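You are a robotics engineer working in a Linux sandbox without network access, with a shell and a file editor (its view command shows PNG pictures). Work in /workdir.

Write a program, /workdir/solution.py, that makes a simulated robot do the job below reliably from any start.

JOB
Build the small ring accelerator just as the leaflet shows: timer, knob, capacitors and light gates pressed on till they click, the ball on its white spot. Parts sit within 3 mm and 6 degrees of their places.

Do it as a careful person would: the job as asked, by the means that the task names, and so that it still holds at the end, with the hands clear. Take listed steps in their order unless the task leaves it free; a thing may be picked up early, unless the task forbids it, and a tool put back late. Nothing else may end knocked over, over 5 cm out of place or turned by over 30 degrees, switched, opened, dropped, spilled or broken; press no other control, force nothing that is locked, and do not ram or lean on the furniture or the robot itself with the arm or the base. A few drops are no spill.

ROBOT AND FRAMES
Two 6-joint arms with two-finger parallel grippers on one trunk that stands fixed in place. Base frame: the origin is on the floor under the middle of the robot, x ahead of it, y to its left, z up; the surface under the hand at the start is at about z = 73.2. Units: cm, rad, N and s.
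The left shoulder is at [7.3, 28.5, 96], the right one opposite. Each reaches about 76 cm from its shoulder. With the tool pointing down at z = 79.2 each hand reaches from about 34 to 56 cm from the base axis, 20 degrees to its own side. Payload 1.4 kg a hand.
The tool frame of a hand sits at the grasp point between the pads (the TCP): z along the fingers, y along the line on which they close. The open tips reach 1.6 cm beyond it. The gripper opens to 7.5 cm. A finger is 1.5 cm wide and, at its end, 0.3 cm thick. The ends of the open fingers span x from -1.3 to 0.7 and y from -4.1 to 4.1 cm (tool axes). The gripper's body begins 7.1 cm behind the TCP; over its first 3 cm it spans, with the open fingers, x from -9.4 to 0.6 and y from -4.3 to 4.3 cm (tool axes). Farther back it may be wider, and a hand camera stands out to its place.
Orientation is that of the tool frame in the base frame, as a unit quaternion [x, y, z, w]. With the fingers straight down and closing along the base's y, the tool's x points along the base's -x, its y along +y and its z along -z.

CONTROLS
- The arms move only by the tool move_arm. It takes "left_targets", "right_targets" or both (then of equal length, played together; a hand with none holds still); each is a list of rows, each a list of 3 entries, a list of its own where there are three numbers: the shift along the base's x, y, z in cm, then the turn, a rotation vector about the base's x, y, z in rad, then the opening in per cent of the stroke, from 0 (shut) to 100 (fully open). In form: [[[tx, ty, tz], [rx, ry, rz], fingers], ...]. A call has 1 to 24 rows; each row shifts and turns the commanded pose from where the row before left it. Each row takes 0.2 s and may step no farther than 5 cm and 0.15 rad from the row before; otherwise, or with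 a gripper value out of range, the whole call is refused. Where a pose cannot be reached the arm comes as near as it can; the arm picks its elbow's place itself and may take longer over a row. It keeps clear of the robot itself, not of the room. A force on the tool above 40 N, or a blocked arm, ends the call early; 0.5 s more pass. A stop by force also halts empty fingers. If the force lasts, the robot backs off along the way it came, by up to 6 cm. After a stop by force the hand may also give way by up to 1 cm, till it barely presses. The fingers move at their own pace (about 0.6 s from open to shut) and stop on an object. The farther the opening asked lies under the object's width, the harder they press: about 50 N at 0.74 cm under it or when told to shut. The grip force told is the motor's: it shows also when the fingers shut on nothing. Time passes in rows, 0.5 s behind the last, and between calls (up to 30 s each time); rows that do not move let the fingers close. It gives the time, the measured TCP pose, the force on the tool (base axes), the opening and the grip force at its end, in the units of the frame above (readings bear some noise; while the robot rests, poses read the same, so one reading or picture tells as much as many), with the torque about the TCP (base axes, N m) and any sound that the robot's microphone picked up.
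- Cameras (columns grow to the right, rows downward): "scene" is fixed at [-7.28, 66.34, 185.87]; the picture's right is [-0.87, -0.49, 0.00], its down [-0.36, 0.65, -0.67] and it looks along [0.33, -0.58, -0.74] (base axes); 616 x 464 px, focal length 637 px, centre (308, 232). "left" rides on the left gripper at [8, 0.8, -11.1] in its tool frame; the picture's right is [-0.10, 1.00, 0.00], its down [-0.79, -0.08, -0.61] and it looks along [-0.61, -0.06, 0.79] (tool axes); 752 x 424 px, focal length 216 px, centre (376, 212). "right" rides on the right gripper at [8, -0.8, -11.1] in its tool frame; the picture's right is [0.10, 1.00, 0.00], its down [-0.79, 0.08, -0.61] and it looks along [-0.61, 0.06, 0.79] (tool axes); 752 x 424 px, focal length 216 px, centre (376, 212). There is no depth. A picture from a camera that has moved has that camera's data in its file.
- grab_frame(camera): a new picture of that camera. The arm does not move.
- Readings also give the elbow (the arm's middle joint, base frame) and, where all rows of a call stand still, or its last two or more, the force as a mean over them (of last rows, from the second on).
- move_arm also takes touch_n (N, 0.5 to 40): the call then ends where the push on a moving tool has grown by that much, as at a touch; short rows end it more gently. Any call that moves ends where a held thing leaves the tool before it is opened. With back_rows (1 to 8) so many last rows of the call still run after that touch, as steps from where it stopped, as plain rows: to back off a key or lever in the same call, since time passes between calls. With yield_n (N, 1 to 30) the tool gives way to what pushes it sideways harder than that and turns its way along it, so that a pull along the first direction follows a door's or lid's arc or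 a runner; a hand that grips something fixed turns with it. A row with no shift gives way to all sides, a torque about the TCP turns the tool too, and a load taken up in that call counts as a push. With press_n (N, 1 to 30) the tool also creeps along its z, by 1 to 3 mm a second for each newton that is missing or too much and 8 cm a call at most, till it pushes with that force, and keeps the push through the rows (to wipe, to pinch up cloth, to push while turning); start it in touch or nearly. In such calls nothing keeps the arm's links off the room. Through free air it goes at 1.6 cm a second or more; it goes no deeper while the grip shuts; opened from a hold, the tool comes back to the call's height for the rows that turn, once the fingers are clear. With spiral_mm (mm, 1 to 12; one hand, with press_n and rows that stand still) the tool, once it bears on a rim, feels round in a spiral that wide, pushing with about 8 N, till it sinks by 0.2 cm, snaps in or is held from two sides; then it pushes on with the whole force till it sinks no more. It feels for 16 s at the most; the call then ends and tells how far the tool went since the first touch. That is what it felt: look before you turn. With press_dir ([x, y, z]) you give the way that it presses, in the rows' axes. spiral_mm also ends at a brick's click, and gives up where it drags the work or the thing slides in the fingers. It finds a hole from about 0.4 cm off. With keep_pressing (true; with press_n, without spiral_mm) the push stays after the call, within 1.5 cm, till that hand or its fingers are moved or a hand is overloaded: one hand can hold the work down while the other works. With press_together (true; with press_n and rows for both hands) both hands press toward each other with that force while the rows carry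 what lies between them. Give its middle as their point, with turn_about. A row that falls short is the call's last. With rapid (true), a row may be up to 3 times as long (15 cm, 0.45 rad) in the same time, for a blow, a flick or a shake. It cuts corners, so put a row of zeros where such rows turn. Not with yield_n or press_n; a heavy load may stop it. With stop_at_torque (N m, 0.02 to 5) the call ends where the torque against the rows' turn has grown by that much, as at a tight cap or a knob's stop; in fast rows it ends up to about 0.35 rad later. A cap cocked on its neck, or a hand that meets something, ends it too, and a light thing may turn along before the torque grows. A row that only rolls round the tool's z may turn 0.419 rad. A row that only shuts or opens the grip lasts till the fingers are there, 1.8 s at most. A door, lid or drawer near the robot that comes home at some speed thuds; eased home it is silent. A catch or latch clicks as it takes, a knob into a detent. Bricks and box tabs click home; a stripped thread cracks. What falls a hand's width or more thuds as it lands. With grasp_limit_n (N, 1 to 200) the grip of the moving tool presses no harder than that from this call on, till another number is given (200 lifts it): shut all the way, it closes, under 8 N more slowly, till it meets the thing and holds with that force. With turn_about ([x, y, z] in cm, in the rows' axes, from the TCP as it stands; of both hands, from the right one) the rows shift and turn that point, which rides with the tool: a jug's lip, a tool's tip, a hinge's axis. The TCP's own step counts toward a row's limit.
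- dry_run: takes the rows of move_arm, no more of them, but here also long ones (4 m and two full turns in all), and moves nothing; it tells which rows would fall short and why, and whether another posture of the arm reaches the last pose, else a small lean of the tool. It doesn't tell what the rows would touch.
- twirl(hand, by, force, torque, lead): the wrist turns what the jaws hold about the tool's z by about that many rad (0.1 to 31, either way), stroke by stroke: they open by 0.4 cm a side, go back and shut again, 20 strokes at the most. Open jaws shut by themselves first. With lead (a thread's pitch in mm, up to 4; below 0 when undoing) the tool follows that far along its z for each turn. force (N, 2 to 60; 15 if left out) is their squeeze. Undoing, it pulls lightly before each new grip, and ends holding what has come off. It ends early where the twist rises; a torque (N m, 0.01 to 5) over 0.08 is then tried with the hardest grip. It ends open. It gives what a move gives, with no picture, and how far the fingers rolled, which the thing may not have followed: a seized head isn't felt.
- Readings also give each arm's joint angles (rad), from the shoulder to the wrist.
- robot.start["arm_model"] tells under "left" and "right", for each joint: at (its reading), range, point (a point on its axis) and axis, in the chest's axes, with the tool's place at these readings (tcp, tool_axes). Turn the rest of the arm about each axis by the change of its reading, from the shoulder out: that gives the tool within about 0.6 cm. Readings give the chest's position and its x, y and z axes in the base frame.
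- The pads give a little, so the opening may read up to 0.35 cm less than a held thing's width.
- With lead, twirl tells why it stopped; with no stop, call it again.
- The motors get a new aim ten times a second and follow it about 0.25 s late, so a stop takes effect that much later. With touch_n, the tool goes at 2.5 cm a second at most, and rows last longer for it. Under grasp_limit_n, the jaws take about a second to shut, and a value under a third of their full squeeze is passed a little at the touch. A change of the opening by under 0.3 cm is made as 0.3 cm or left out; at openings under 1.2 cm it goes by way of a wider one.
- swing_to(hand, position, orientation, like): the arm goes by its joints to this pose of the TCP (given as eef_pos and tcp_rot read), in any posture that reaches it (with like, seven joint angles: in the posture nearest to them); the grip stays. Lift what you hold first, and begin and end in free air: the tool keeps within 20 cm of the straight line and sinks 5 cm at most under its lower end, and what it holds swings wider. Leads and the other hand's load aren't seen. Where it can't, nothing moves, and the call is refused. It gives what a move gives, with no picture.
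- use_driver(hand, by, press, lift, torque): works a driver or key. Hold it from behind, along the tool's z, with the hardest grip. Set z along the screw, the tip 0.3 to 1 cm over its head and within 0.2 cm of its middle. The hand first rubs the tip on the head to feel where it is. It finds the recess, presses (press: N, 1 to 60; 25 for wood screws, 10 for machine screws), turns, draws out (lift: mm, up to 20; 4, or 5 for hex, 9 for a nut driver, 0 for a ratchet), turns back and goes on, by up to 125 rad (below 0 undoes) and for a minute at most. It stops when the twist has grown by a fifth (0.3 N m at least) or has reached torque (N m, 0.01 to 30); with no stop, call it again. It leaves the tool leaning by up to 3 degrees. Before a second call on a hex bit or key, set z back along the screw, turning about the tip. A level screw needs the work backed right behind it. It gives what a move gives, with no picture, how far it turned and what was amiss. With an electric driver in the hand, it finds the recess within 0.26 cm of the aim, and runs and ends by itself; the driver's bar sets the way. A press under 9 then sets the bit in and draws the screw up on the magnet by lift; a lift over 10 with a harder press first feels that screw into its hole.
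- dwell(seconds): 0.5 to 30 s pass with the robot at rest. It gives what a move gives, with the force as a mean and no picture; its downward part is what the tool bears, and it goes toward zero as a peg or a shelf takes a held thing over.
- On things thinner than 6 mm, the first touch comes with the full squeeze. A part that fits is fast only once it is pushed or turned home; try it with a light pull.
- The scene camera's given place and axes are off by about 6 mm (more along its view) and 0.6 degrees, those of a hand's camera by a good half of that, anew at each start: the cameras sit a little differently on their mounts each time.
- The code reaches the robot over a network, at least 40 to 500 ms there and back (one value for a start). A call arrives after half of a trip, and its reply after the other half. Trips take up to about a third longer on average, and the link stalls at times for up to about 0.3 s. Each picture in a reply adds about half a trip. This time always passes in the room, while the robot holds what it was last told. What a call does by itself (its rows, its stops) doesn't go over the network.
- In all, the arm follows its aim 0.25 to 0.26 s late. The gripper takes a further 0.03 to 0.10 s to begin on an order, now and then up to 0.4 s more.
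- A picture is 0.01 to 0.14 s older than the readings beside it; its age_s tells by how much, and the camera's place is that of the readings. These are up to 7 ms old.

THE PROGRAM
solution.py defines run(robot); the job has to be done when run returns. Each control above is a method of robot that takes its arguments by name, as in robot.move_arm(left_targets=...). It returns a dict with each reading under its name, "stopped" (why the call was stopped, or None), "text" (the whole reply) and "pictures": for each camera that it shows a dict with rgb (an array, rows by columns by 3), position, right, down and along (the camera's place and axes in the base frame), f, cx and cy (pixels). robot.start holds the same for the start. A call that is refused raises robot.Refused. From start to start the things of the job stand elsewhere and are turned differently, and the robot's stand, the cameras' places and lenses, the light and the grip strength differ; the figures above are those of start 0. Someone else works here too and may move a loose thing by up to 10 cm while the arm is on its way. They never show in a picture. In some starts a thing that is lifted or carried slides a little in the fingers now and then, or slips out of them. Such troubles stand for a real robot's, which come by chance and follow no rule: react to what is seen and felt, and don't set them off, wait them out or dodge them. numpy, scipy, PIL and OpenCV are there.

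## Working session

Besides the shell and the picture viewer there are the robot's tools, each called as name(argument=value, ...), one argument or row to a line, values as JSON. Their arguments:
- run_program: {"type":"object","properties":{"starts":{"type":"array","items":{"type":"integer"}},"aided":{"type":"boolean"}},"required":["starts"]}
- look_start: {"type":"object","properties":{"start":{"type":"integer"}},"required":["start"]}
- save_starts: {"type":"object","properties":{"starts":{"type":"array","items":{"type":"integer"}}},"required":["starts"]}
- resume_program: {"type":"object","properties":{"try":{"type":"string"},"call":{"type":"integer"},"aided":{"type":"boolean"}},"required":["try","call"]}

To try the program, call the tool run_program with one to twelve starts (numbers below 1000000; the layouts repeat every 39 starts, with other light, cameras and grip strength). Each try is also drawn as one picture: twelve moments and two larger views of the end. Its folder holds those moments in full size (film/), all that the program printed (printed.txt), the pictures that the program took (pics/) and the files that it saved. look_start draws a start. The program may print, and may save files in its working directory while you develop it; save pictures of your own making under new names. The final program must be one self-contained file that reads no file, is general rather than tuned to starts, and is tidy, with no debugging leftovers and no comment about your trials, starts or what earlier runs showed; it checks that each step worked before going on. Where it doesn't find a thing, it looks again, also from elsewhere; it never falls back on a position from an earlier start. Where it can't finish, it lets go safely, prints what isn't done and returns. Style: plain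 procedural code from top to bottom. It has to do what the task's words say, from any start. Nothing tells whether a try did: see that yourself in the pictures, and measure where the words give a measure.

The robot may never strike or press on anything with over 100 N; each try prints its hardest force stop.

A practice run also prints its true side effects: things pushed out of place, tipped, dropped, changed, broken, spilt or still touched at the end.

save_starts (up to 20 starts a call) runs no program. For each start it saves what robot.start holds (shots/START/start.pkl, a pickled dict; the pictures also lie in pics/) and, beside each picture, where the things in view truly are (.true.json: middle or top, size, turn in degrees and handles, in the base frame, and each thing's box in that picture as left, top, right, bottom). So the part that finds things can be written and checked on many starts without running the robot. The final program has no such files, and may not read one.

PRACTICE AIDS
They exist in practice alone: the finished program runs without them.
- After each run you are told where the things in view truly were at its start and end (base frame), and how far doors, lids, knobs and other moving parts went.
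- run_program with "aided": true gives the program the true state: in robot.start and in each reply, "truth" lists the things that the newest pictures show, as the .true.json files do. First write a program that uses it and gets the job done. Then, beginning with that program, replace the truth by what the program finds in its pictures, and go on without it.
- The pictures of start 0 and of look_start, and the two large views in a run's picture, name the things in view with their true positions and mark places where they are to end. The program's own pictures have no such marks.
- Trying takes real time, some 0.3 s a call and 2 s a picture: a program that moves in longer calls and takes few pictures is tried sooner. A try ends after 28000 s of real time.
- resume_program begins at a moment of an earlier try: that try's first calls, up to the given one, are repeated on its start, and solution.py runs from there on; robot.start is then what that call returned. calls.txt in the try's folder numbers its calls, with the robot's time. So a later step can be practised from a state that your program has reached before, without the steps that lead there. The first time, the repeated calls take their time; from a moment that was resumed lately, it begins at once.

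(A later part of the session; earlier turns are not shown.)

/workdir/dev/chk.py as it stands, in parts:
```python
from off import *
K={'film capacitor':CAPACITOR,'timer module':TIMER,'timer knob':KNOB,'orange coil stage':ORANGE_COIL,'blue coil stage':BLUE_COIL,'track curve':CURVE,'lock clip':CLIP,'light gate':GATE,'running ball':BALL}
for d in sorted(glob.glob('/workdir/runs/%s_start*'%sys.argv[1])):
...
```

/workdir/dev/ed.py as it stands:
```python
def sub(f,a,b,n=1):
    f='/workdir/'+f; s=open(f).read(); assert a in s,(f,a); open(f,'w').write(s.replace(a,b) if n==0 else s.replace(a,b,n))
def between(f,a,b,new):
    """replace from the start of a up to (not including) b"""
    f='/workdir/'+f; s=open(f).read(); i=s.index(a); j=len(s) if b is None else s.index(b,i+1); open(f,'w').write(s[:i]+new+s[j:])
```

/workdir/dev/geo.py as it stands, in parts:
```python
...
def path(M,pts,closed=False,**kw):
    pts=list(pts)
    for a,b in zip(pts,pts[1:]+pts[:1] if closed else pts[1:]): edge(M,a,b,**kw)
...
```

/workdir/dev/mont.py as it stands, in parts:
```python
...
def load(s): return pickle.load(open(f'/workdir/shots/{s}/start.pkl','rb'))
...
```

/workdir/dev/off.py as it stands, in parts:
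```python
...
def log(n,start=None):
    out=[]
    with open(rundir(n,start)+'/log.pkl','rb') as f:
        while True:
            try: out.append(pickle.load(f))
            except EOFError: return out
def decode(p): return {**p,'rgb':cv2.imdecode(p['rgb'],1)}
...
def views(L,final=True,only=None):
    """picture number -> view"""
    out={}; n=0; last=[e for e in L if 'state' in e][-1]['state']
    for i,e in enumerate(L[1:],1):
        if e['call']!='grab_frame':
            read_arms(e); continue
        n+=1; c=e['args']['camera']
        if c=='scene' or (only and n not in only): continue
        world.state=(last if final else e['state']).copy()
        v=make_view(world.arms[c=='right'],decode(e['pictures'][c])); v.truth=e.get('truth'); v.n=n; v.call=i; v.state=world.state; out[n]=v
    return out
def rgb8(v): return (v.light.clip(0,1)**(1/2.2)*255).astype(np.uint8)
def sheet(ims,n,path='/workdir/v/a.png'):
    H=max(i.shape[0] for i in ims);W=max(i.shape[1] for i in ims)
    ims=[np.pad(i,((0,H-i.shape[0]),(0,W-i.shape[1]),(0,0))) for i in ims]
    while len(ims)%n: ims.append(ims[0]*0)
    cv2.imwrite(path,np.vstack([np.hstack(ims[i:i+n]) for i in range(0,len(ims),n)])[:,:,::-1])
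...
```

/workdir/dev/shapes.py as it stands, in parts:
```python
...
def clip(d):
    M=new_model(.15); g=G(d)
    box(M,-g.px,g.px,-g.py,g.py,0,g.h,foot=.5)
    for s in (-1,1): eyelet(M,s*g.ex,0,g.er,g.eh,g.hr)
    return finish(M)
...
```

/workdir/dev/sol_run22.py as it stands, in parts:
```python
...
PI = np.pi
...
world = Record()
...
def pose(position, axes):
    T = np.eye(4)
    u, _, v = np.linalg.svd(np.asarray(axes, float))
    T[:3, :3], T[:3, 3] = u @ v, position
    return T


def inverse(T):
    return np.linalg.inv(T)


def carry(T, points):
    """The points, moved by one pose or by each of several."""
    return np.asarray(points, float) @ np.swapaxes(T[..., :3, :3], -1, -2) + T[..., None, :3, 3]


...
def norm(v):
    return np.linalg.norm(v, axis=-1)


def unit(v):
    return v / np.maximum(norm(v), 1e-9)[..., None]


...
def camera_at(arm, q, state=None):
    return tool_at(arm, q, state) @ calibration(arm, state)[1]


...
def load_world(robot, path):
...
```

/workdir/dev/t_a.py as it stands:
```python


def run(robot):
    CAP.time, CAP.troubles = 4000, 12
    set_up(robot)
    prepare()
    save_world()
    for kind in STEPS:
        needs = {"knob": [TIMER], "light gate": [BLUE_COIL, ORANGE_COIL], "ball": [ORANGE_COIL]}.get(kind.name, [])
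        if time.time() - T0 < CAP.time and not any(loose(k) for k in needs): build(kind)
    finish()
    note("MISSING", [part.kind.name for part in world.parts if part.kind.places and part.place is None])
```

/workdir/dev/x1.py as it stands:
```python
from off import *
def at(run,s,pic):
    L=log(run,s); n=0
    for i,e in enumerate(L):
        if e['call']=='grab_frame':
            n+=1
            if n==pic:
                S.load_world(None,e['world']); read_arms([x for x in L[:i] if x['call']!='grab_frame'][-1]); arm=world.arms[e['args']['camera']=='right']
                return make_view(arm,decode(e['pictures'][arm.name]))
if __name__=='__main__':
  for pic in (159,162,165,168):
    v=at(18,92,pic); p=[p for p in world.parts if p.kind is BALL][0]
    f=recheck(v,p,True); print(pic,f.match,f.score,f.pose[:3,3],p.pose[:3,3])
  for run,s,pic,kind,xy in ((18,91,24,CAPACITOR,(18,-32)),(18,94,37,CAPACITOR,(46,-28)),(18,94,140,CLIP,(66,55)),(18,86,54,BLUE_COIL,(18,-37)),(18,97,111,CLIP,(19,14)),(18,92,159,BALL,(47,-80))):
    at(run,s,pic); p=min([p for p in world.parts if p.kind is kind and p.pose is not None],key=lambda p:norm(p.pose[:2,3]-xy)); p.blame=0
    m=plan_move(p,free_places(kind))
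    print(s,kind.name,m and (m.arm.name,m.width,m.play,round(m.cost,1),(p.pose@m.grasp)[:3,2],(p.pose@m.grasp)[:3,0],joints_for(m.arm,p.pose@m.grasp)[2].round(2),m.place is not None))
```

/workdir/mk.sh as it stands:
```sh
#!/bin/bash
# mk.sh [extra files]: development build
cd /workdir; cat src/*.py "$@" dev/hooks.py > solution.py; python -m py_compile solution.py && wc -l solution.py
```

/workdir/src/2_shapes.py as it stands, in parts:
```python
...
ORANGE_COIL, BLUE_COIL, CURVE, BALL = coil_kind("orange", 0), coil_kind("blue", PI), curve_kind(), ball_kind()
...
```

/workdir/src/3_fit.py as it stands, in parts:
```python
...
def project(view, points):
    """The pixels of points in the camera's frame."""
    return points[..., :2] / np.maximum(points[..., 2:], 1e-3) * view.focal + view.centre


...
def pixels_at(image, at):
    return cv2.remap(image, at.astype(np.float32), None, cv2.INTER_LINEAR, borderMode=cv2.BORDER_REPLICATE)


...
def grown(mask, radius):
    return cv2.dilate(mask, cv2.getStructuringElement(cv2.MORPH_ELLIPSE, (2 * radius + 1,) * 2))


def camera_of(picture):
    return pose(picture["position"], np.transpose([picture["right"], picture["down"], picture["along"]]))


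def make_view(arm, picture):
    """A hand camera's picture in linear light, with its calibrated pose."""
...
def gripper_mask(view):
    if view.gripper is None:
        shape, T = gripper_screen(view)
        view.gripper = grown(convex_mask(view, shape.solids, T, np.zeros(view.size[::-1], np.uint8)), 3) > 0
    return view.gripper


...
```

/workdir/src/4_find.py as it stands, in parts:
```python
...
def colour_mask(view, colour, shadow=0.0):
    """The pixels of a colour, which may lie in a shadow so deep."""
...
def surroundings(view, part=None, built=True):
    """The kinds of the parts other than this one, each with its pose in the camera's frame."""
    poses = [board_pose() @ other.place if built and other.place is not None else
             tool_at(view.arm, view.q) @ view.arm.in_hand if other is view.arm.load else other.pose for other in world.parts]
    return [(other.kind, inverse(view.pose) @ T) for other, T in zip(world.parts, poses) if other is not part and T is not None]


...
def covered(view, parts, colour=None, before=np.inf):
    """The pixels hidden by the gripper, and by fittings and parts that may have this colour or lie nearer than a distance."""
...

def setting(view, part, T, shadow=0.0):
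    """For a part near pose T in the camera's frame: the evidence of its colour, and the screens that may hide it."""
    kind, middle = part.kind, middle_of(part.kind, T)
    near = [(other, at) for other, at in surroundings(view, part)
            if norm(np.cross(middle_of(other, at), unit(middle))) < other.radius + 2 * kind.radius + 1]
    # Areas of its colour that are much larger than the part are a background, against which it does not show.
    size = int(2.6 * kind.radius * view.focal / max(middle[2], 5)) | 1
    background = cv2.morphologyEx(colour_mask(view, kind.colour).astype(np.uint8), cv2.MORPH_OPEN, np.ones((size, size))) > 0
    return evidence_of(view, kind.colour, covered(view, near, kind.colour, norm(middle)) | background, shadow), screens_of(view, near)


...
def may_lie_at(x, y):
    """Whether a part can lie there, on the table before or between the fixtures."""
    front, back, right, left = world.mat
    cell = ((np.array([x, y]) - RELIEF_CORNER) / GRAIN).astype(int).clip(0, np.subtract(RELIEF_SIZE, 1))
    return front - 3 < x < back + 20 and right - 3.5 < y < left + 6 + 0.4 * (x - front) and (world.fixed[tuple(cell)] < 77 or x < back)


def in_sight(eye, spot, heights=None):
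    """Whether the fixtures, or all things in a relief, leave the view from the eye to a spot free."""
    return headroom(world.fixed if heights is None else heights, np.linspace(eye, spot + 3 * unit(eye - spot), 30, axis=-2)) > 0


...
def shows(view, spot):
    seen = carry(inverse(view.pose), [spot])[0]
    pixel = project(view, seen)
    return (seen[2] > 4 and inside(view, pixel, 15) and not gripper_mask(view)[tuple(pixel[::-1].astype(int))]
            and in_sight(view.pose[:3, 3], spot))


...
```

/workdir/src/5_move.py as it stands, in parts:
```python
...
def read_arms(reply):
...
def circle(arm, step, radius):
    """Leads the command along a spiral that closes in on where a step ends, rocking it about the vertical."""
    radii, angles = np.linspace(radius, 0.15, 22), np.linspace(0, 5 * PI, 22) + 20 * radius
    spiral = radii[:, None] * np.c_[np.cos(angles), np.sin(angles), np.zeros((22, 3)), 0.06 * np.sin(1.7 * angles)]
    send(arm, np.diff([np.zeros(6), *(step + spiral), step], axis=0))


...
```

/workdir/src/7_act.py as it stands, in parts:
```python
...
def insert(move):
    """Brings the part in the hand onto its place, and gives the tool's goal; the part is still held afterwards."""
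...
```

View /workdir/v/a.png

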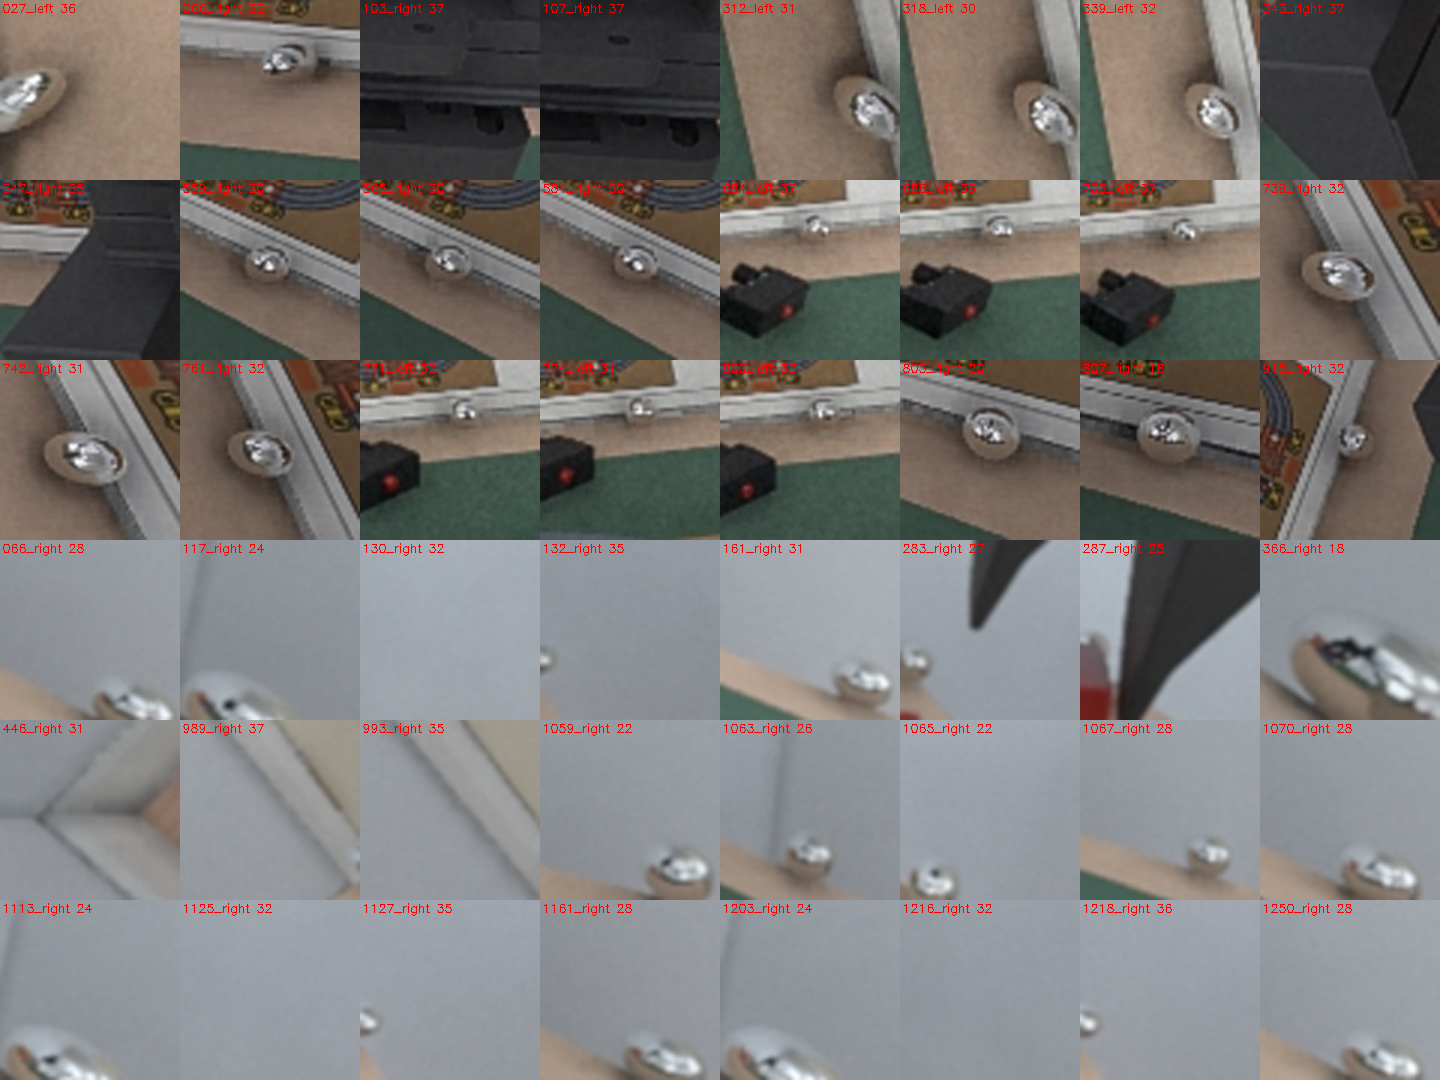

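```bash
cd /workdir && nproc && free -g | head -2 && ./mk.sh dev/t_a.py && cat > dev/bd0.py <<'E'
# index of logged pictures with the ball's true place
from off import *
from multiprocessing import Pool
def one(d):
    n,s=int(d.split('/')[-1][:3]),int(d.split('start')[-1])
    L=log(n,s); rows=[]; pic=0; ball=None
    for i,e in enumerate(L):
        if e['call']!='grab_frame': continue
        pic+=1
        t=[x for x in e.get('truth') or [] if x['name']=='running ball']
        rows.append((n,s,pic,t[0]['centre'] if t else None,t[0].get('box') if t else None))
    return rows
if __name__=='__main__':
    ds=[d for r in ('018','019','020','022') for d in sorted(glob.glob(f'/workdir/runs/{r}_start*'))]
    R=Pool(4).map(one,ds); pickle.dump(R,open('/workdir/v/ballrows.pkl','wb'))
    for rows in R:
        seq=[]
        for n,s,p,c,b in rows:
            if c and (not seq or norm(np.subtract(c,seq[-1][1]))>.6): seq.append((p,c))
        print(n,s,s%39,len(rows),sum(r[3] is not None for r in rows),[(p,c) for p,c in seq if c[2]<74.2][:5])
E
cd dev && python bd0.py
```

```text
2
               total        used        free      shared  buff/cache   available
Mem:               3           0           3           0           0           3
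2638 solution.py
18 81 3 137 89 [(1, [47.6, -53.1, 73.9])]
18 82 4 144 85 [(1, [40.6, -70.0, 73.9])]
18 86 8 157 95 [(8, [26.1, -46.9, 73.9])]
18 87 9 150 52 [(1, [57.7, -67.0, 73.9])]
18 89 11 152 69 [(1, [55.3, -52.3, 73.9])]
18 90 12 150 39 [(2, [38.4, -82.7, 73.9])]
18 91 13 143 52 [(1, [39.2, -55.4, 73.9])]
18 92 14 174 102 [(7, [47.6, -80.1, 73.7])]
18 94 16 171 118 [(1, [53.2, -27.5, 73.9])]
18 95 17 150 150 [(1, [28.6, -63.4, 73.9])]
18 96 18 150 150 [(1, [40.0, -66.8, 73.9])]
18 97 19 173 173 [(1, [31.8, -64.4, 73.9])]
19 122 5 26 17 [(1, [60.3, -55.2, 73.9])]
19 132 15 37 21 [(1, [44.6, -45.1, 73.9])]
19 136 19 29 16 [(1, [31.8, -64.4, 73.9])]
19 44 5 32 28 [(1, [60.3, -55.2, 73.9])]
19 58 19 29 16 [(1, [31.8, -64.4, 73.9])]
19 93 15 56 56 [(1, [44.6, -45.1, 73.9])]
20 130 13 156 64 [(1, [39.2, -55.4, 73.9])]
20 131 14 150 34 [(7, [47.6, -80.1, 73.7])]
20 133 16 151 151 [(1, [53.2, -27.5, 73.9])]
20 171 15 177 72 [(1, [44.6, -45.1, 73.9])]
20 175 19 157 77 [(2, [31.8, -64.4, 73.9])]
20 78 0 156 47 [(6, [45.6, -81.1, 73.9])]
20 79 1 571 390 [(1, [53.8, -31.0, 73.9])]
20 80 2 155 64 [(1, [62.0, -59.2, 73.7])]
20 83 5 156 76 [(1, [60.3, -55.2, 73.9])]
20 84 6 145 145 [(1, [29.2, -50.2, 73.9])]
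20 85 7 149 75 [(2, [37.9, -61.4, 73.9])]
20 88 10 152 152 [(1, [17.0, -63.0, 73.9])]
22 118 1 147 101 [(1, [53.8, -31.0, 73.9])]
22 161 5 150 75 [(1, [60.3, -55.2, 73.9])]
22 20 20 142 42 [(1, [45.4, -76.4, 73.9])]
22 21 21 142 65 [(1, [57.7, -74.5, 73.7])]
22 210 15 165 73 [(1, [44.6, -45.1, 73.9])]
22 22 22 149 149 [(1, [25.0, -69.3, 73.9])]
22 23 23 142 106 [(1, [59.9, -28.0, 73.9])]
22 24 24 148 96 [(1, [28.6, -57.4, 73.9])]
22 25 25 150 63 [(1, [43.0, -61.9, 73.9])]
22 26 26 145 74 [(1, [53.2, -52.2, 73.9])]
22 27 27 151 63 [(2, [34.9, -60.0, 73.9])]
22 28 28 141 141 [(1, [33.5, -61.4, 73.9])]
```

```bash
cd /workdir && python - <<'E'
import pickle
R=pickle.load(open('v/ballrows.pkl','rb'))
print([r[2:] for r in R[-3] if r[3]][:6], [r[2:] for r in R[-3] if r[3]][-8:])
import sys; sys.path.insert(0,'dev')
from off import *
L=log(22,26); e=[e for e in L if e['call']=='grab_frame'][-4]; print([t for t in e['truth'] if 'ball' in t['name']], e['pictures']['right'].keys())
E
sed -n 215,336p src/3_fit.py | grep -n "^def " ; grep -n "^def " src/1_core.py | tr '\n' ' '; sed -n 228,262p src/2_shapes.py
```

```text
[(1, [53.2, -52.2, 73.9], None), (2, [53.2, -52.2, 73.9], None), (4, [53.2, -52.2, 73.9], None), (7, [53.2, -52.2, 73.9], None), (10, [53.2, -52.2, 73.9], None), (11, [53.2, -52.2, 73.9], None)] [(125, [53.2, -52.2, 73.9], None), (134, [53.2, -52.2, 73.9], None), (135, [53.2, -52.2, 73.9], None), (141, [53.2, -52.2, 73.9], None), (142, [53.2, -52.2, 73.9], None), (143, [38.1, -28.6, 79.6], None), (144, [38.3, -28.1, 78.0], None), (145, [38.2, -28.2, 76.9], None)]
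[{'name': 'running ball', 'centre': [53.2, -52.2, 73.9], 'size': [1.4, 1.4, 1.4], 'yaw': 1.0, 'tilt': 0, 'foot_top_z': [73.2, 74.6]}] dict_keys(['position', 'right', 'down', 'along', 'f', 'cx', 'cy', 'age_s', 'rgb'])
5:def forecast(view, landmark, state):
19:def arm_noise(T):
24:def learn(view, landmark, fit):
44:def unsettle(landmark, length, angle):
49:def expected(view, landmark):
54:def warmth_of(view):
60:def warm_edges(view):
64:def track_mat(view, screens):
72:def track_board(view, screens=()):
86:def search_board(view):
33:def shift(x=0.0, y=0.0, z=0.0): 40:def turn(axis, angle): 49:def pose(position, axes): 56:def inverse(T): 60:def carry(T, points): 65:def nudge(step): 72:def gap(A, B): 78:def stride(A, B): 83:def moved(T, step): 88:def adjoint(T): 94:def spread(length, angle): 99:def restated(covariance, T): 103:def norm(v): 107:def unit(v): 123:def link_frames(arm, q): 133:def solve_joints(arm, T, least_bend=0.0): 153:def calibration(arm, state=None): 159:def joint_errors(errors, q): 167:def true_frames(arm, q, state=None): 172:def tool_at(arm, q, state=None): 177:def camera_at(arm, q, state=None): 181:def joints_for(arm, T, least_bend=0.0): 188:def nearest_joints(arm, T): 193:def slack(q): 203:def landmark_pose(landmark, state=None): 208:def board_pose(): 
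FINGER_TIP = 1.55
FINGER_SECTIONS = np.array([(FINGER_TIP, -0.73, 0.3), (-1.1, -2.55, 0.76), (-4.9, -5.2, 2.35), (-6.2, -9.4, 2.55)])


def finger_shape(side):
    """One finger in the tool's frame with the gripper shut; sections are z, far x and thickness."""
    s = sketch(0.15)
    flank = [(0.6, side * y, z) for z, _, y in FINGER_SECTIONS]
    add_path(s, flank, closed=False)
    add_path(s, [(0.6, side * 0.33, -5.35), (0.6, -side * 0.06, FINGER_TIP), flank[0]], closed=False)
    add_path(s, [(0.6, -side * 0.06, FINGER_TIP), (-0.73, 0, FINGER_TIP), (-4.71, 0, -4.3)], closed=False)
    sections = [rectangle(x, 0.6, side * 0.02, side * y, z) for z, x, y in FINGER_SECTIONS]
    for section in sections[1:]:
        section[1] = (0.6, side * 0.3, section[1][2])
    s.solids = [np.array(a + b) for a, b in zip(sections, sections[1:])]
    return finished(s)


def palm_shape():
    s = sketch()
    s.solids = [block(-9.4, 0.6, -4.7, 4.7, -10.1, -6.0), cylinder(shift(-4.4, 0, -22), 3.4, 12)]
    return finished(s)


FINGERS = {side: finger_shape(side) for side in (-1, 1)}
PALM = palm_shape()
BARE_BOARD = board_shape()
MAT_EDGE = mat_shape()


def gripper_shape(opening):
    return joined([(PALM, shift())] + [(FINGERS[side], shift(y=side * opening / 2)) for side in (-1, 1)])
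```

```bash
cd /workdir && cat > dev/bd1.py <<'E'
# dataset: views with the ball on the table, each with the world as it was
from x1 import *
from multiprocessing import Pool
def one(rows):
    n,s=rows[0][:2]; L=log(n,s); out=[]; pic=0; first=[r[3] for r in rows if r[3]][0]
    G=[(i,e) for i,e in enumerate(L) if e['call']=='grab_frame']
    last=max(r[2] for r in rows if r[3] and r[3][2]<74.2)
    got=[[p for p in e['world']['parts'] if p['kind']=='ball'] for i,e in G]
    # the ball as last fitted on the table
    est=[g[0]['pose'] for g in got[:last+1] if g and g[0]['pose'] is not None][-1][:3,3]
    for k,(i,e) in enumerate(G[:last],1):
        w=e['world']
        if not w['parts']:
            w=G[[bool(x['world']['parts']) for _,x in G].index(True)+1][1]['world']
        S.load_world(None,w); r=[x for x in L[:i] if x['call']!='grab_frame'][-1]; read_arms(r); arm=world.arms[e['args']['camera']=='right']
        T=camera_at(arm,arm.q); c=carry(inverse(T),[est])[0]; p=e['pictures'][arm.name]
        px=c[:2]/max(c[2],1e-3)*p['f']+[p['cx'],p['cy']]
        sees=c[2]>3 and norm(c)<40 and 10<px[0]<742 and 10<px[1]<414
        if sees or k<=22 and k%3==0: out.append(dict(run=n,start=s,pic=k,world=w,reply={a:b for a,b in r.items() if a not in('truth','pictures','world')},picture=p,arm=arm.name,ball=est,true=first,sees=sees,close=k>=last-1))
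    pickle.dump(out,open(f'/workdir/v/bd/{n}_{s}.pkl','wb')); return s,len(out),np.round(est-first,2)
if __name__=='__main__':
    os.makedirs('/workdir/v/bd',exist_ok=True)
    R=[r for r in pickle.load(open('/workdir/v/ballrows.pkl','rb')) if r[0][0]!=19 and r[0][1]!=79]
    for x in Pool(2).map(one,R): print(*x,end=' | ')
E
cd dev && time python bd1.py; du -sh ../v/bd; df -h /workdir | tail -1
```

```text
81 39 [-0.05 -0.13 -0.01] | 82 24 [-1.07 -0.11 -0.01] | 86 37 [-1.11 -0.07 -0.  ] | 87 27 [-0.53 -0.09 -0.03] | 89 44 [ 0.93  0.09 -0.03] | 90 29 [ 1.14  0.53 -0.04] | 91 37 [-0.6  -0.24 -0.03] | 92 51 [ 0.02 -0.52 -0.01] | 94 65 [-1.11 -0.26 -0.02] | 95 26 [-0.36 -0.47  0.01] | 96 37 [ 0.67  0.55 -0.01] | 97 43 [-0.28  0.21 -0.03] | 130 40 [-0.54  0.04 -0.02] | 131 30 [-0.23 -0.72 -0.03] | 133 55 [-1.19 -0.51 -0.07] | 171 43 [ 0.75  0.09 -0.01] | 175 41 [-0.31  0.23 -0.02] | 78 21 [ 0.58  0.18 -0.03] | 80 27 [0.49 0.56 0.05] | 83 31 [-0.72 -0.57  0.  ] | 84 38 [ 0.26  0.08 -0.01] | 85 34 [ 0.14 -0.18 -0.01] | 88 26 [ 0.52 -0.3  -0.04] | 118 41 [-1.02 -0.23 -0.  ] | 161 31 [-0.51 -0.52 -0.11] | 20 36 [ 0.54 -0.31 -0.02] | 21 23 [ 0.18 -0.03 -0.02] | 210 42 [ 0.95  0.2  -0.01] | 22 27 [-0.24  0.09 -0.02] | 23 43 [ 0.06  0.7  -0.04] | 24 48 [-1.16 -0.31 -0.01] | 25 39 [-0.9  -0.48 -0.03] | 26 44 [-1.2  -0.41 -0.01] | 27 52 [ 0.02 -0.2  -0.03] | 28 28 [ 0.05 -0.08 -0.01] | 569M	../v/bd
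/dev/vda        252G   15G   67G  18% /
real	1m44.342s
user	2m35.855s
sys	0m27.011s
```

```bash
cd /workdir && cat > dev/bd.py <<'E'
from off import *
import json
def load(run,s): return pickle.load(open(f'/workdir/v/bd/{run}_{s}.pkl','rb'))
def view_of(d):
    S.load_world(None,d['world']); read_arms(d['reply']); v=make_view(world.arms[d['arm']=='right'],decode(d['picture'])); return v
def raw(s,n):
    """a picture of run 23, with its stated pose"""
    f=glob.glob(f'/workdir/runs/023_start{s}/pics/{n:03d}_*.png')[0]; j=json.load(open(f[:-3]+'json')); j['rgb']=cv2.imread(f)[:,:,::-1]
    arm=world.arms['right' in f]; v=make_view(arm,j); v.pose=camera_of(j); v.opening=2.4; return v
def canon(v,P,img,half=2.2,n=44):
    r=unit(P-v.pose[:3,3]); a=unit(np.cross(r,[0,0,1.])); b=np.cross(r,a); t=(np.arange(n)+.5)/n*2*half-half
    pts=P+t[None,:,None]*a+t[:,None,None]*b
    return cv2.remap(img,project(v,carry(inverse(v.pose),pts)).astype(np.float32),None,cv2.INTER_CUBIC,borderMode=cv2.BORDER_REPLICATE)
E
cd dev && cat > x2.py <<'E'
from bd import *
ims=[]
def add(v,P,label):
    colour_mask(v,'pale'); L=v.shades[...,2]
    c=canon(v,P,rgb8(v),1.6,120); l=canon(v,P,L,1.6,120)
    cv2.circle(c,(60,60),26,(255,0,0),1)
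    cv2.putText(c,label,(2,10),0,.33,(255,255,0)); cv2.putText(c,'%.2f %.2f'%(l[35:85,35:85].max(),np.median(l)),(2,116),0,.35,(255,255,0)); ims.append(c)
for run,s in ((20,80),(20,131),(18,92),(22,21),(22,23),(22,26),(18,87),(20,88),(22,25),(18,81),(22,161),(18,90)):
    D=[d for d in load(run,s) if d['sees']]
    k=0
    for d in D[-2:]+D[:-2][::max(1,len(D)//6)]:
        v=view_of(d)
        if k<6 and shows(v,d['ball']): k+=1; r=d['ball']-v.pose[:3,3]; add(v,d['ball'],f"{s}:{d['pic']} d{norm(r):.0f} e{np.degrees(np.arcsin(-unit(r)[2])):.0f}")
sheet(ims,12)
E
python x2.py
```

```text
(no output)
```

View /workdir/v/a.png

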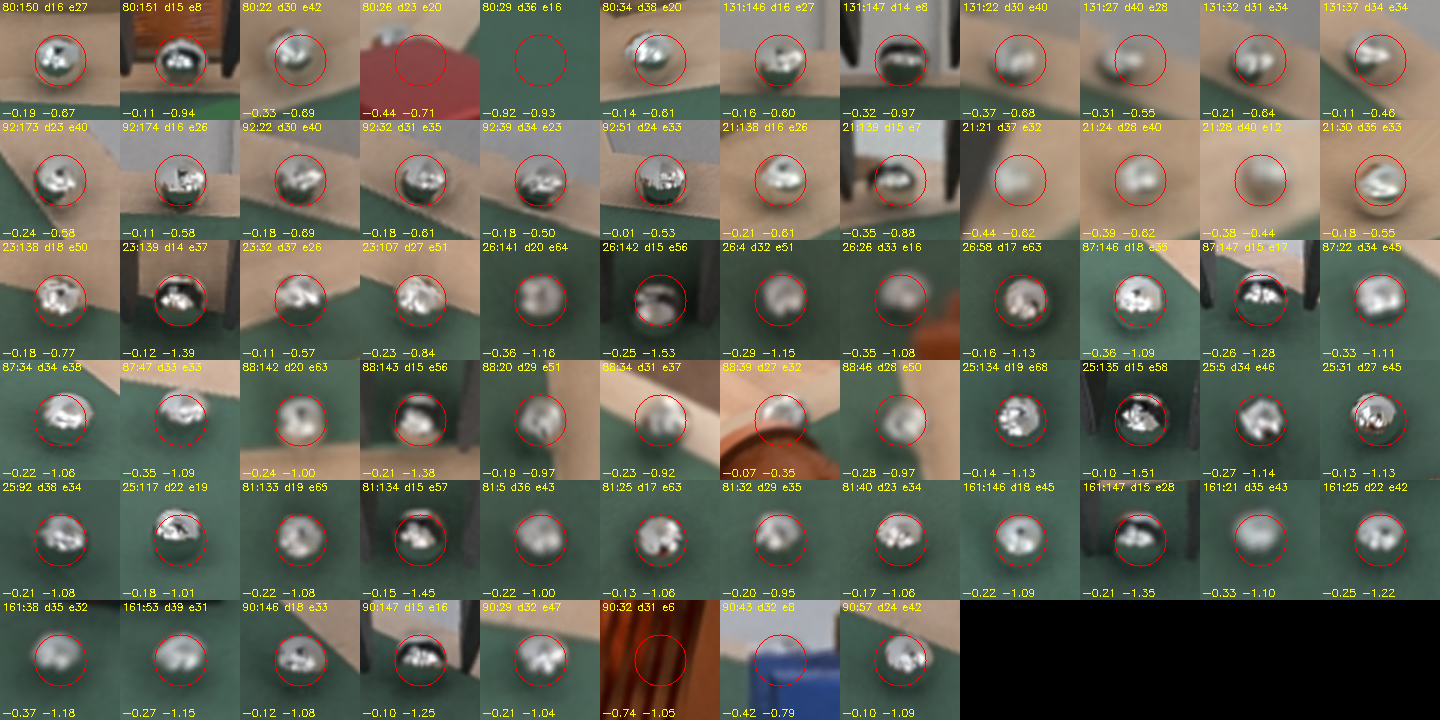

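```bash
cd /workdir && cp -r src v/src_run23 && cat > dev/e1.py <<'E'
from ed import *
sub('src/4_find.py','''def setting(view, part, T, shadow=0.0):''','''def around(view, rays, angles, turns):
    """The pixels that lie at these angles from the rays, in so many directions round each."""
    first = unit(np.cross(rays, [0, 1, 0]))
    ways = np.exp(2j * PI * np.arange(turns) / turns)[:, None, None] * (first + 1j * np.cross(rays, first))
    return project(view, rays + np.reshape(angles, (-1, 1)) * ways.real)


def backdrop(view, kind, height):
    """The pixels of a part's colour that belong to something larger, as this goes on evenly to either side of them."""
    mask = colour_mask(view, kind.colour)
    v, u = np.nonzero(mask[::2, ::2])
    rays = unit(np.c_[(2 * np.c_[u, v] - view.centre) / view.focal, np.ones(len(u))])
    nearness = (-rays @ view.pose[2, :3] / max(view.pose[2, 3] - height, 1)).clip(0.02, 0.1)
    ...


def setting(view, part, T, shadow=0.0):''')
E
cd dev && cat > x3.py <<'E'
from bd import *
def around(view, rays, angles, turns):
    first = unit(np.cross(rays, [0, 1, 0]))
    ways = np.exp(2j * PI * np.arange(turns) / turns)[:, None, None] * (first + 1j * np.cross(rays, first))
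    return project(view, rays + np.reshape(angles, (-1, 1)) * ways.real)
def backdrop(view, kind, height, tol=0.1):
    mask = colour_mask(view, kind.colour)
    level = np.where(mask, view.shades[..., 2], -9)
    v, u = np.nonzero(mask)
    rays = unit(np.c_[(np.c_[u, v] - view.centre) / view.focal, np.ones(len(u))])
    nearness = -rays @ view.pose[2, :3] / max(view.pose[2, 3] - height, 1)
    k = nearness > 0.015
    at = around(view, rays[k], 2.6 * kind.radius * nearness[k].clip(0, 0.1), 24).round().astype(int).clip(0, view.size - 1)
    alike = abs(level[at[..., 1], at[..., 0]] - level[v[k], u[k]]) < tol
    mask[v[k], u[k]] = (alike[:12] & alike[12:]).any(0)
    return mask
if __name__=='__main__':
  import time
  view_of(load(22,26)[-1]); ims=[]
  spots={30:[803,807,915,919,739,771,559,66,941,946],33:[1059,1063,1065,1067,1161,366,1418,1426,1435,1151]}
  for s,ns in spots.items():
    for n in ns:
        try: v=raw(s,n)
        except IndexError: continue
        t=time.time(); b=backdrop(v,BALL,73.9); t=time.time()-t; m=colour_mask(v,'pale')
        im=rgb8(v); o=im.copy(); o[b]=o[b]*.5+np.array([0,0,120]); o[m&~b]=(255,0,0)
        P=np.array((69,-16.3,73.7) if s==30 and n not in(941,946) else (62,-49,73.2) if s==30 else (54,-82.5,73.7) if n<1400 and n!=1151 else (68,-4,73.7))
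        u,w=project(v,carry(inverse(v.pose),[P]))[0].clip(50,[700,373]).astype(int)
        c=np.hstack([x[w-50:w+50,u-50:u+50][::-1,::-1] for x in (im,o)]); c=cv2.resize(c,None,fx=1.8,fy=1.8,interpolation=cv2.INTER_NEAREST); cv2.putText(c,f'{s}:{n} {t:.2f}s',(2,12),0,.45,(255,255,0)); ims.append(c)
  sheet(ims,4)
E
python x3.py
```

```text
(no output)
```

View /workdir/v/a.png

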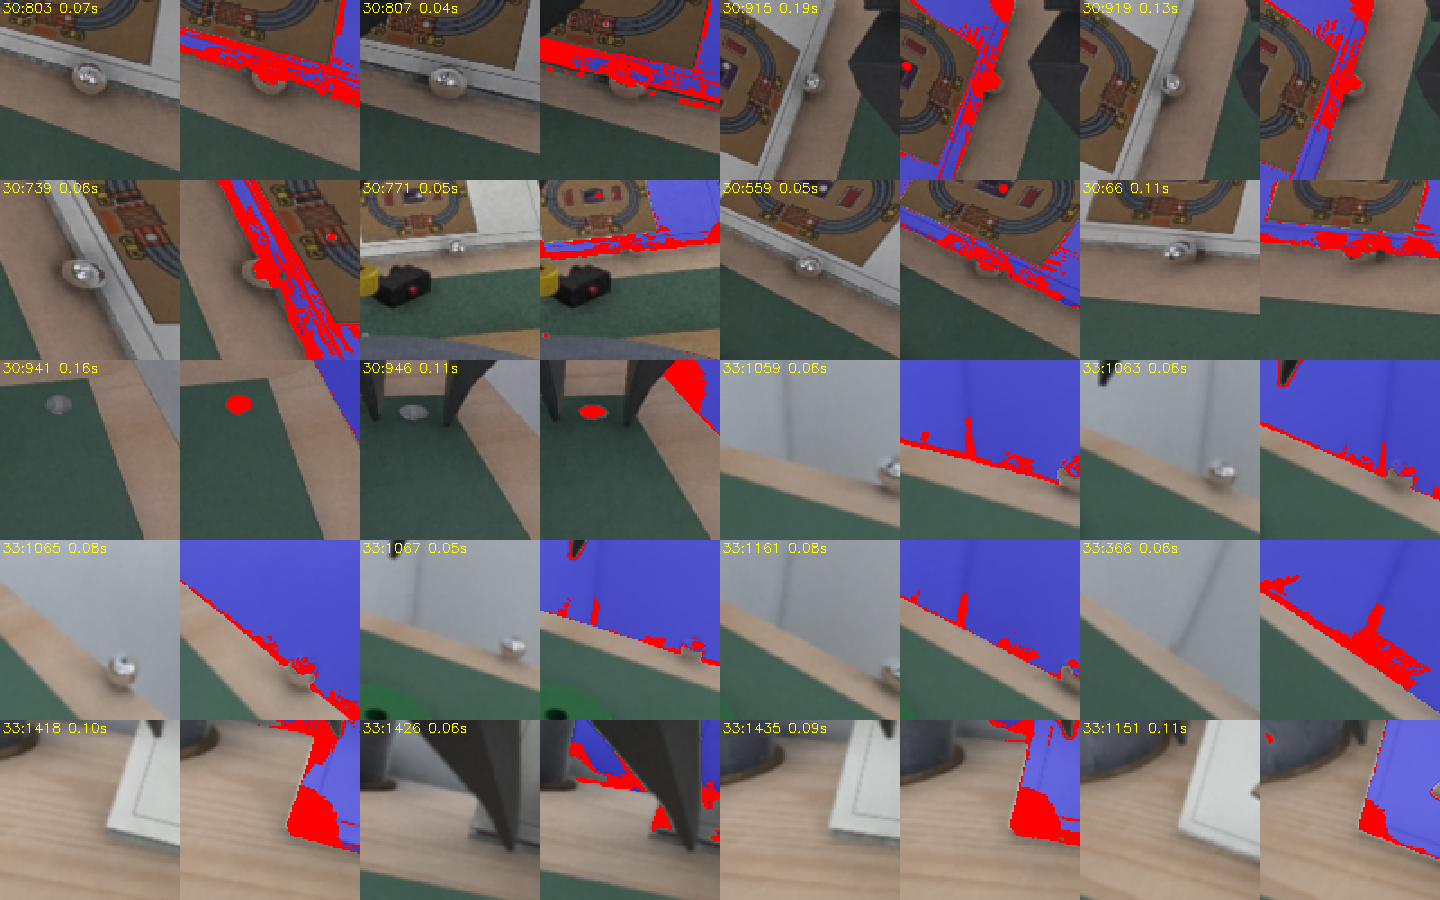

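```bash
cd /workdir/dev && cat > x4.py <<'E'
from bd import *
from multiprocessing import Pool
def glints(view):
    colour_mask(view,'pale'); red,blue,level=np.moveaxis(view.shades,2,0)
    level=np.ascontiguousarray(level)
    v,u=np.nonzero((level>-0.75)&(level>=grown(level,2))&(abs(red)<0.2)&(abs(blue)<0.2)&~gripper_mask(view))
    rays=unit(np.c_[(np.c_[u,v]-view.centre)/view.focal,np.ones(len(u))])
    dist=(view.pose[2,3]-74.0)/(-rays@view.pose[2,:3]).clip(1e-3)
    k=(dist<45)&(dist>5); u,v,rays,dist=u[k],v[k],rays[k],dist[k]
    if not len(u): return np.zeros((0,12))
    first=unit(np.cross(rays,[0,1,0])); ways=(np.exp(2j*PI*np.arange(24)/24)[:,None,None]*(first+1j*np.cross(rays,first))).real
    ring=np.sort(pixels_at(level,project(view,rays+1.25/dist[:,None]*ways)),0)
    P=carry(view.pose,rays*dist[:,None])
    return np.c_[P,dist,level[v,u],red[v,u],blue[v,u],ring[-1],ring[-3],ring[-5],u,v]
def one(f):
    out=[]
    for d in pickle.load(open(f,'rb')):
        v=view_of(d); G=glints(v); parts=[k for k in surroundings(v) if k[0] is not BALL]
        cov=covered(v,parts,'pale',np.inf)
        r=d['ball']+[0,0,.15]-v.pose[:3,3]
        off=norm(np.cross(unit(G[:,:3]-v.pose[:3,3]),r))
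        c=project(v,carry(inverse(v.pose),[d['ball']]))[0].round().astype(int).clip(0,v.size-1)
        vis=d['sees'] and shows(v,d['ball']) and not cov[c[1],c[0]]
        G=np.c_[G,off]; true=G[off<.9]; true=true[[true[:,4].argmax()]] if len(true) else np.full((1,13),np.nan)
        false=[g for g in G[(off>1.6)&(G[:,4]>G[:,9]+.02)] if may_lie_at(*g[:2]) and not cov[int(g[11]),int(g[10])] and in_sight(v.pose[:3,3],g[:3])]
        out.append((d['run'],d['start'],d['pic'],vis,norm(r),-unit(r)[2],true[0],false,[canon(v,g[:3],rgb8(v),1.8,60) for g in false],canon(v,d['ball'],rgb8(v),1.8,60)))
    return out
if __name__=='__main__':
    R=sum(Pool(2).map(one,sorted(glob.glob('/workdir/v/bd/*.pkl'))),[]); pickle.dump(R,open('/workdir/v/gl.pkl','wb'))
E
time python x4.py; cat > x5.py <<'E'
from bd import *
R=pickle.load(open('/workdir/v/gl.pkl','rb'))
T=np.array([np.r_[r[4],r[5],r[6]] for r in R if r[3] and r[5]>.2]); print(len(R),len(T),np.isnan(T[:,3]).sum())
for lo,hi in((0,22),(22,30),(30,40)):
    t=T[(T[:,0]>lo)&(T[:,0]<=hi)]; q=lambda x:np.nanpercentile(x,[1,3,10,50,90,99]).round(2)
    print(lo,hi,len(t),'\n level',q(t[:,6]),'\n red',q(t[:,7]),'blue',q(t[:,8]),'\n shine max',q(t[:,6]-t[:,9]),'3rd',q(t[:,6]-t[:,10]),'5th',q(t[:,6]-t[:,11]),'off',q(t[:,14]))
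F=[(g,c,r) for r in R for g,c in zip(r[7],r[8]) if -unit(g[:3])[2]<9]
print(len(F)); A=np.array([f[0] for f in F])
for lv in(-.7,-.55,-.45):
    print(lv,[[int(((A[:,4]>lv)&(A[:,4]-A[:,c]>s)).sum()) for s in(.03,.06,.1,.15)] for c in(7,8,9)])
F=[f for f in F if f[0][4]>-.55 and f[0][4]-f[0][8]>.06]; ims=[]
for g,c,r in F[::max(1,len(F)//160)][:160]:
    c=cv2.resize(c,None,fx=1.2,fy=1.2); cv2.putText(c,f'{g[4]:.2f} {g[4]-g[8]:.2f}',(0,9),0,.3,(255,255,0)); cv2.putText(c,f'{r[1]}:{r[2]}',(0,69),0,.3,(255,255,0)); ims.append(c)
sheet(ims,20)
E
python x5.py
```

```text
1299 733 5
0 22 263 
 level [-0.39 -0.34 -0.27 -0.16 -0.06  0.03] 
 red [-0.05 -0.03 -0.02  0.    0.03  0.05] blue [-0.06 -0.05 -0.04 -0.02 -0.01  0.02] 
 shine max [0.05 0.2  0.3  0.85 0.99 1.1 ] 3rd [0.08 0.22 0.33 0.87 1.01 1.12] 5th [0.19 0.26 0.36 0.88 1.03 1.14] off [0.08 0.11 0.17 0.33 0.51 0.72]
22 30 256 
 level [-0.4  -0.37 -0.31 -0.2  -0.07 -0.01] 
 red [-0.06 -0.03 -0.02 -0.    0.02  0.05] blue [-0.07 -0.05 -0.04 -0.02 -0.01  0.01] 
 shine max [0.04 0.1  0.19 0.76 0.9  0.97] 3rd [0.07 0.11 0.21 0.78 0.92 0.98] 5th [0.09 0.12 0.24 0.79 0.93 1.03] off [0.07 0.1  0.18 0.34 0.54 0.7 ]
30 40 214 
 level [-0.45 -0.4  -0.36 -0.24 -0.13 -0.03] 
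 red [-0.05 -0.03 -0.02 -0.    0.02  0.05] blue [-0.05 -0.04 -0.04 -0.02 -0.01  0.02] 
 shine max [0.02 0.07 0.12 0.64 0.82 0.94] 3rd [0.04 0.07 0.14 0.67 0.84 0.96] 5th [0.06 0.08 0.16 0.69 0.85 0.97] off [0.03 0.08 0.14 0.29 0.51 0.76]
95464
-0.7 [[3255, 712, 336, 168], [21465, 5086, 1881, 894], [57777, 19500, 7771, 3407]]
-0.55 [[3051, 633, 291, 138], [20537, 4776, 1720, 791], [55003, 18524, 7301, 3114]]
-0.45 [[2675, 557, 248, 113], [18020, 4229, 1509, 688], [46348, 15899, 6379, 2684]]
real	2m59.165s
user	5m4.280s
sys	0m12.342s
```

View /workdir/v/a.png

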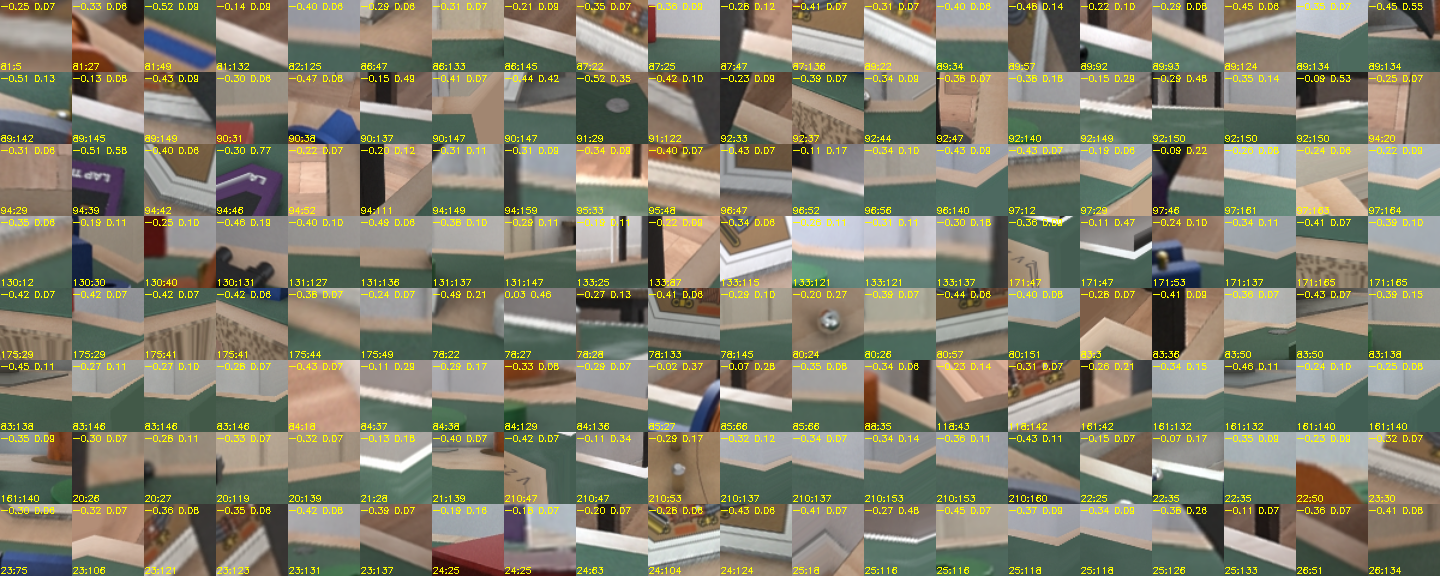

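```bash
cd /workdir/dev && python - <<'E'
s=open('x4.py').read()
s=s.replace("level=np.ascontiguousarray(level)","level=level-np.maximum(np.maximum(red,blue),0)+np.minimum(np.minimum(red,blue),0)")
s=s.replace("(level>-0.75)","(level>-0.65)").replace("(abs(red)<0.2)&(abs(blue)<0.2)","(abs(red)<0.09)&(abs(blue+.02)<0.09)")
s=s.replace("np.arange(24)/24","np.arange(72)/72").replace("k=(dist<45)&(dist>5)","k=(dist<45)&(dist>5)&(-rays@view.pose[2,:3]>.1)")
s=s.replace("(G[:,4]>G[:,9]+.02)","(G[:,4]>G[:,9]+.03)")
open('x4.py','w').write(s)
s=open('x5.py').read()
s=s.replace("F=[f for f in F if f[0][4]>-.55 and f[0][4]-f[0][8]>.06]","F=[f for f in F if f[0][4]>-.55 and f[0][4]-f[0][7]>.06]").replace("{g[4]-g[8]:.2f}","{g[4]-g[7]:.2f}")
open('x5.py','w').write(s)
E
time python x4.py; python x5.py
```

```text
1299 733 7
0 22 263 
 level [-0.41 -0.38 -0.3  -0.19 -0.09 -0.  ] 
 red [-0.05 -0.03 -0.02  0.    0.02  0.05] blue [-0.06 -0.05 -0.04 -0.02 -0.01  0.02] 
 shine max [0.24 0.38 0.55 1.08 1.24 1.34] 3rd [0.26 0.39 0.56 1.09 1.25 1.35] 5th [0.29 0.39 0.56 1.1  1.25 1.35] off [0.08 0.1  0.16 0.33 0.51 0.71]
22 30 256 
 level [-0.44 -0.42 -0.34 -0.23 -0.1  -0.04] 
 red [-0.06 -0.03 -0.02 -0.    0.02  0.03] blue [-0.07 -0.04 -0.04 -0.02 -0.01  0.  ] 
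 shine max [0.12 0.29 0.42 1.01 1.16 1.23] 3rd [0.15 0.3  0.43 1.02 1.17 1.23] 5th [0.16 0.31 0.43 1.03 1.17 1.24] off [0.08 0.1  0.18 0.34 0.53 0.7 ]
30 40 214 
 level [-0.46 -0.43 -0.38 -0.27 -0.15 -0.04] 
 red [-0.05 -0.02 -0.02 -0.    0.02  0.04] blue [-0.05 -0.04 -0.03 -0.02 -0.01  0.01] 
 shine max [0.2  0.22 0.31 0.86 1.07 1.18] 3rd [0.21 0.23 0.31 0.87 1.07 1.19] 5th [0.21 0.23 0.32 0.88 1.08 1.2 ] off [0.06 0.08 0.14 0.29 0.51 0.77]
2867
-0.7 [[711, 241, 151, 88], [1685, 511, 265, 190], [2867, 905, 439, 282]]
-0.55 [[552, 165, 96, 52], [1405, 380, 196, 143], [2498, 734, 341, 225]]
-0.45 [[414, 116, 65, 31], [1097, 274, 146, 102], [1949, 583, 263, 172]]
real	0m53.849s
user	1m23.734s
sys	0m7.301s
```

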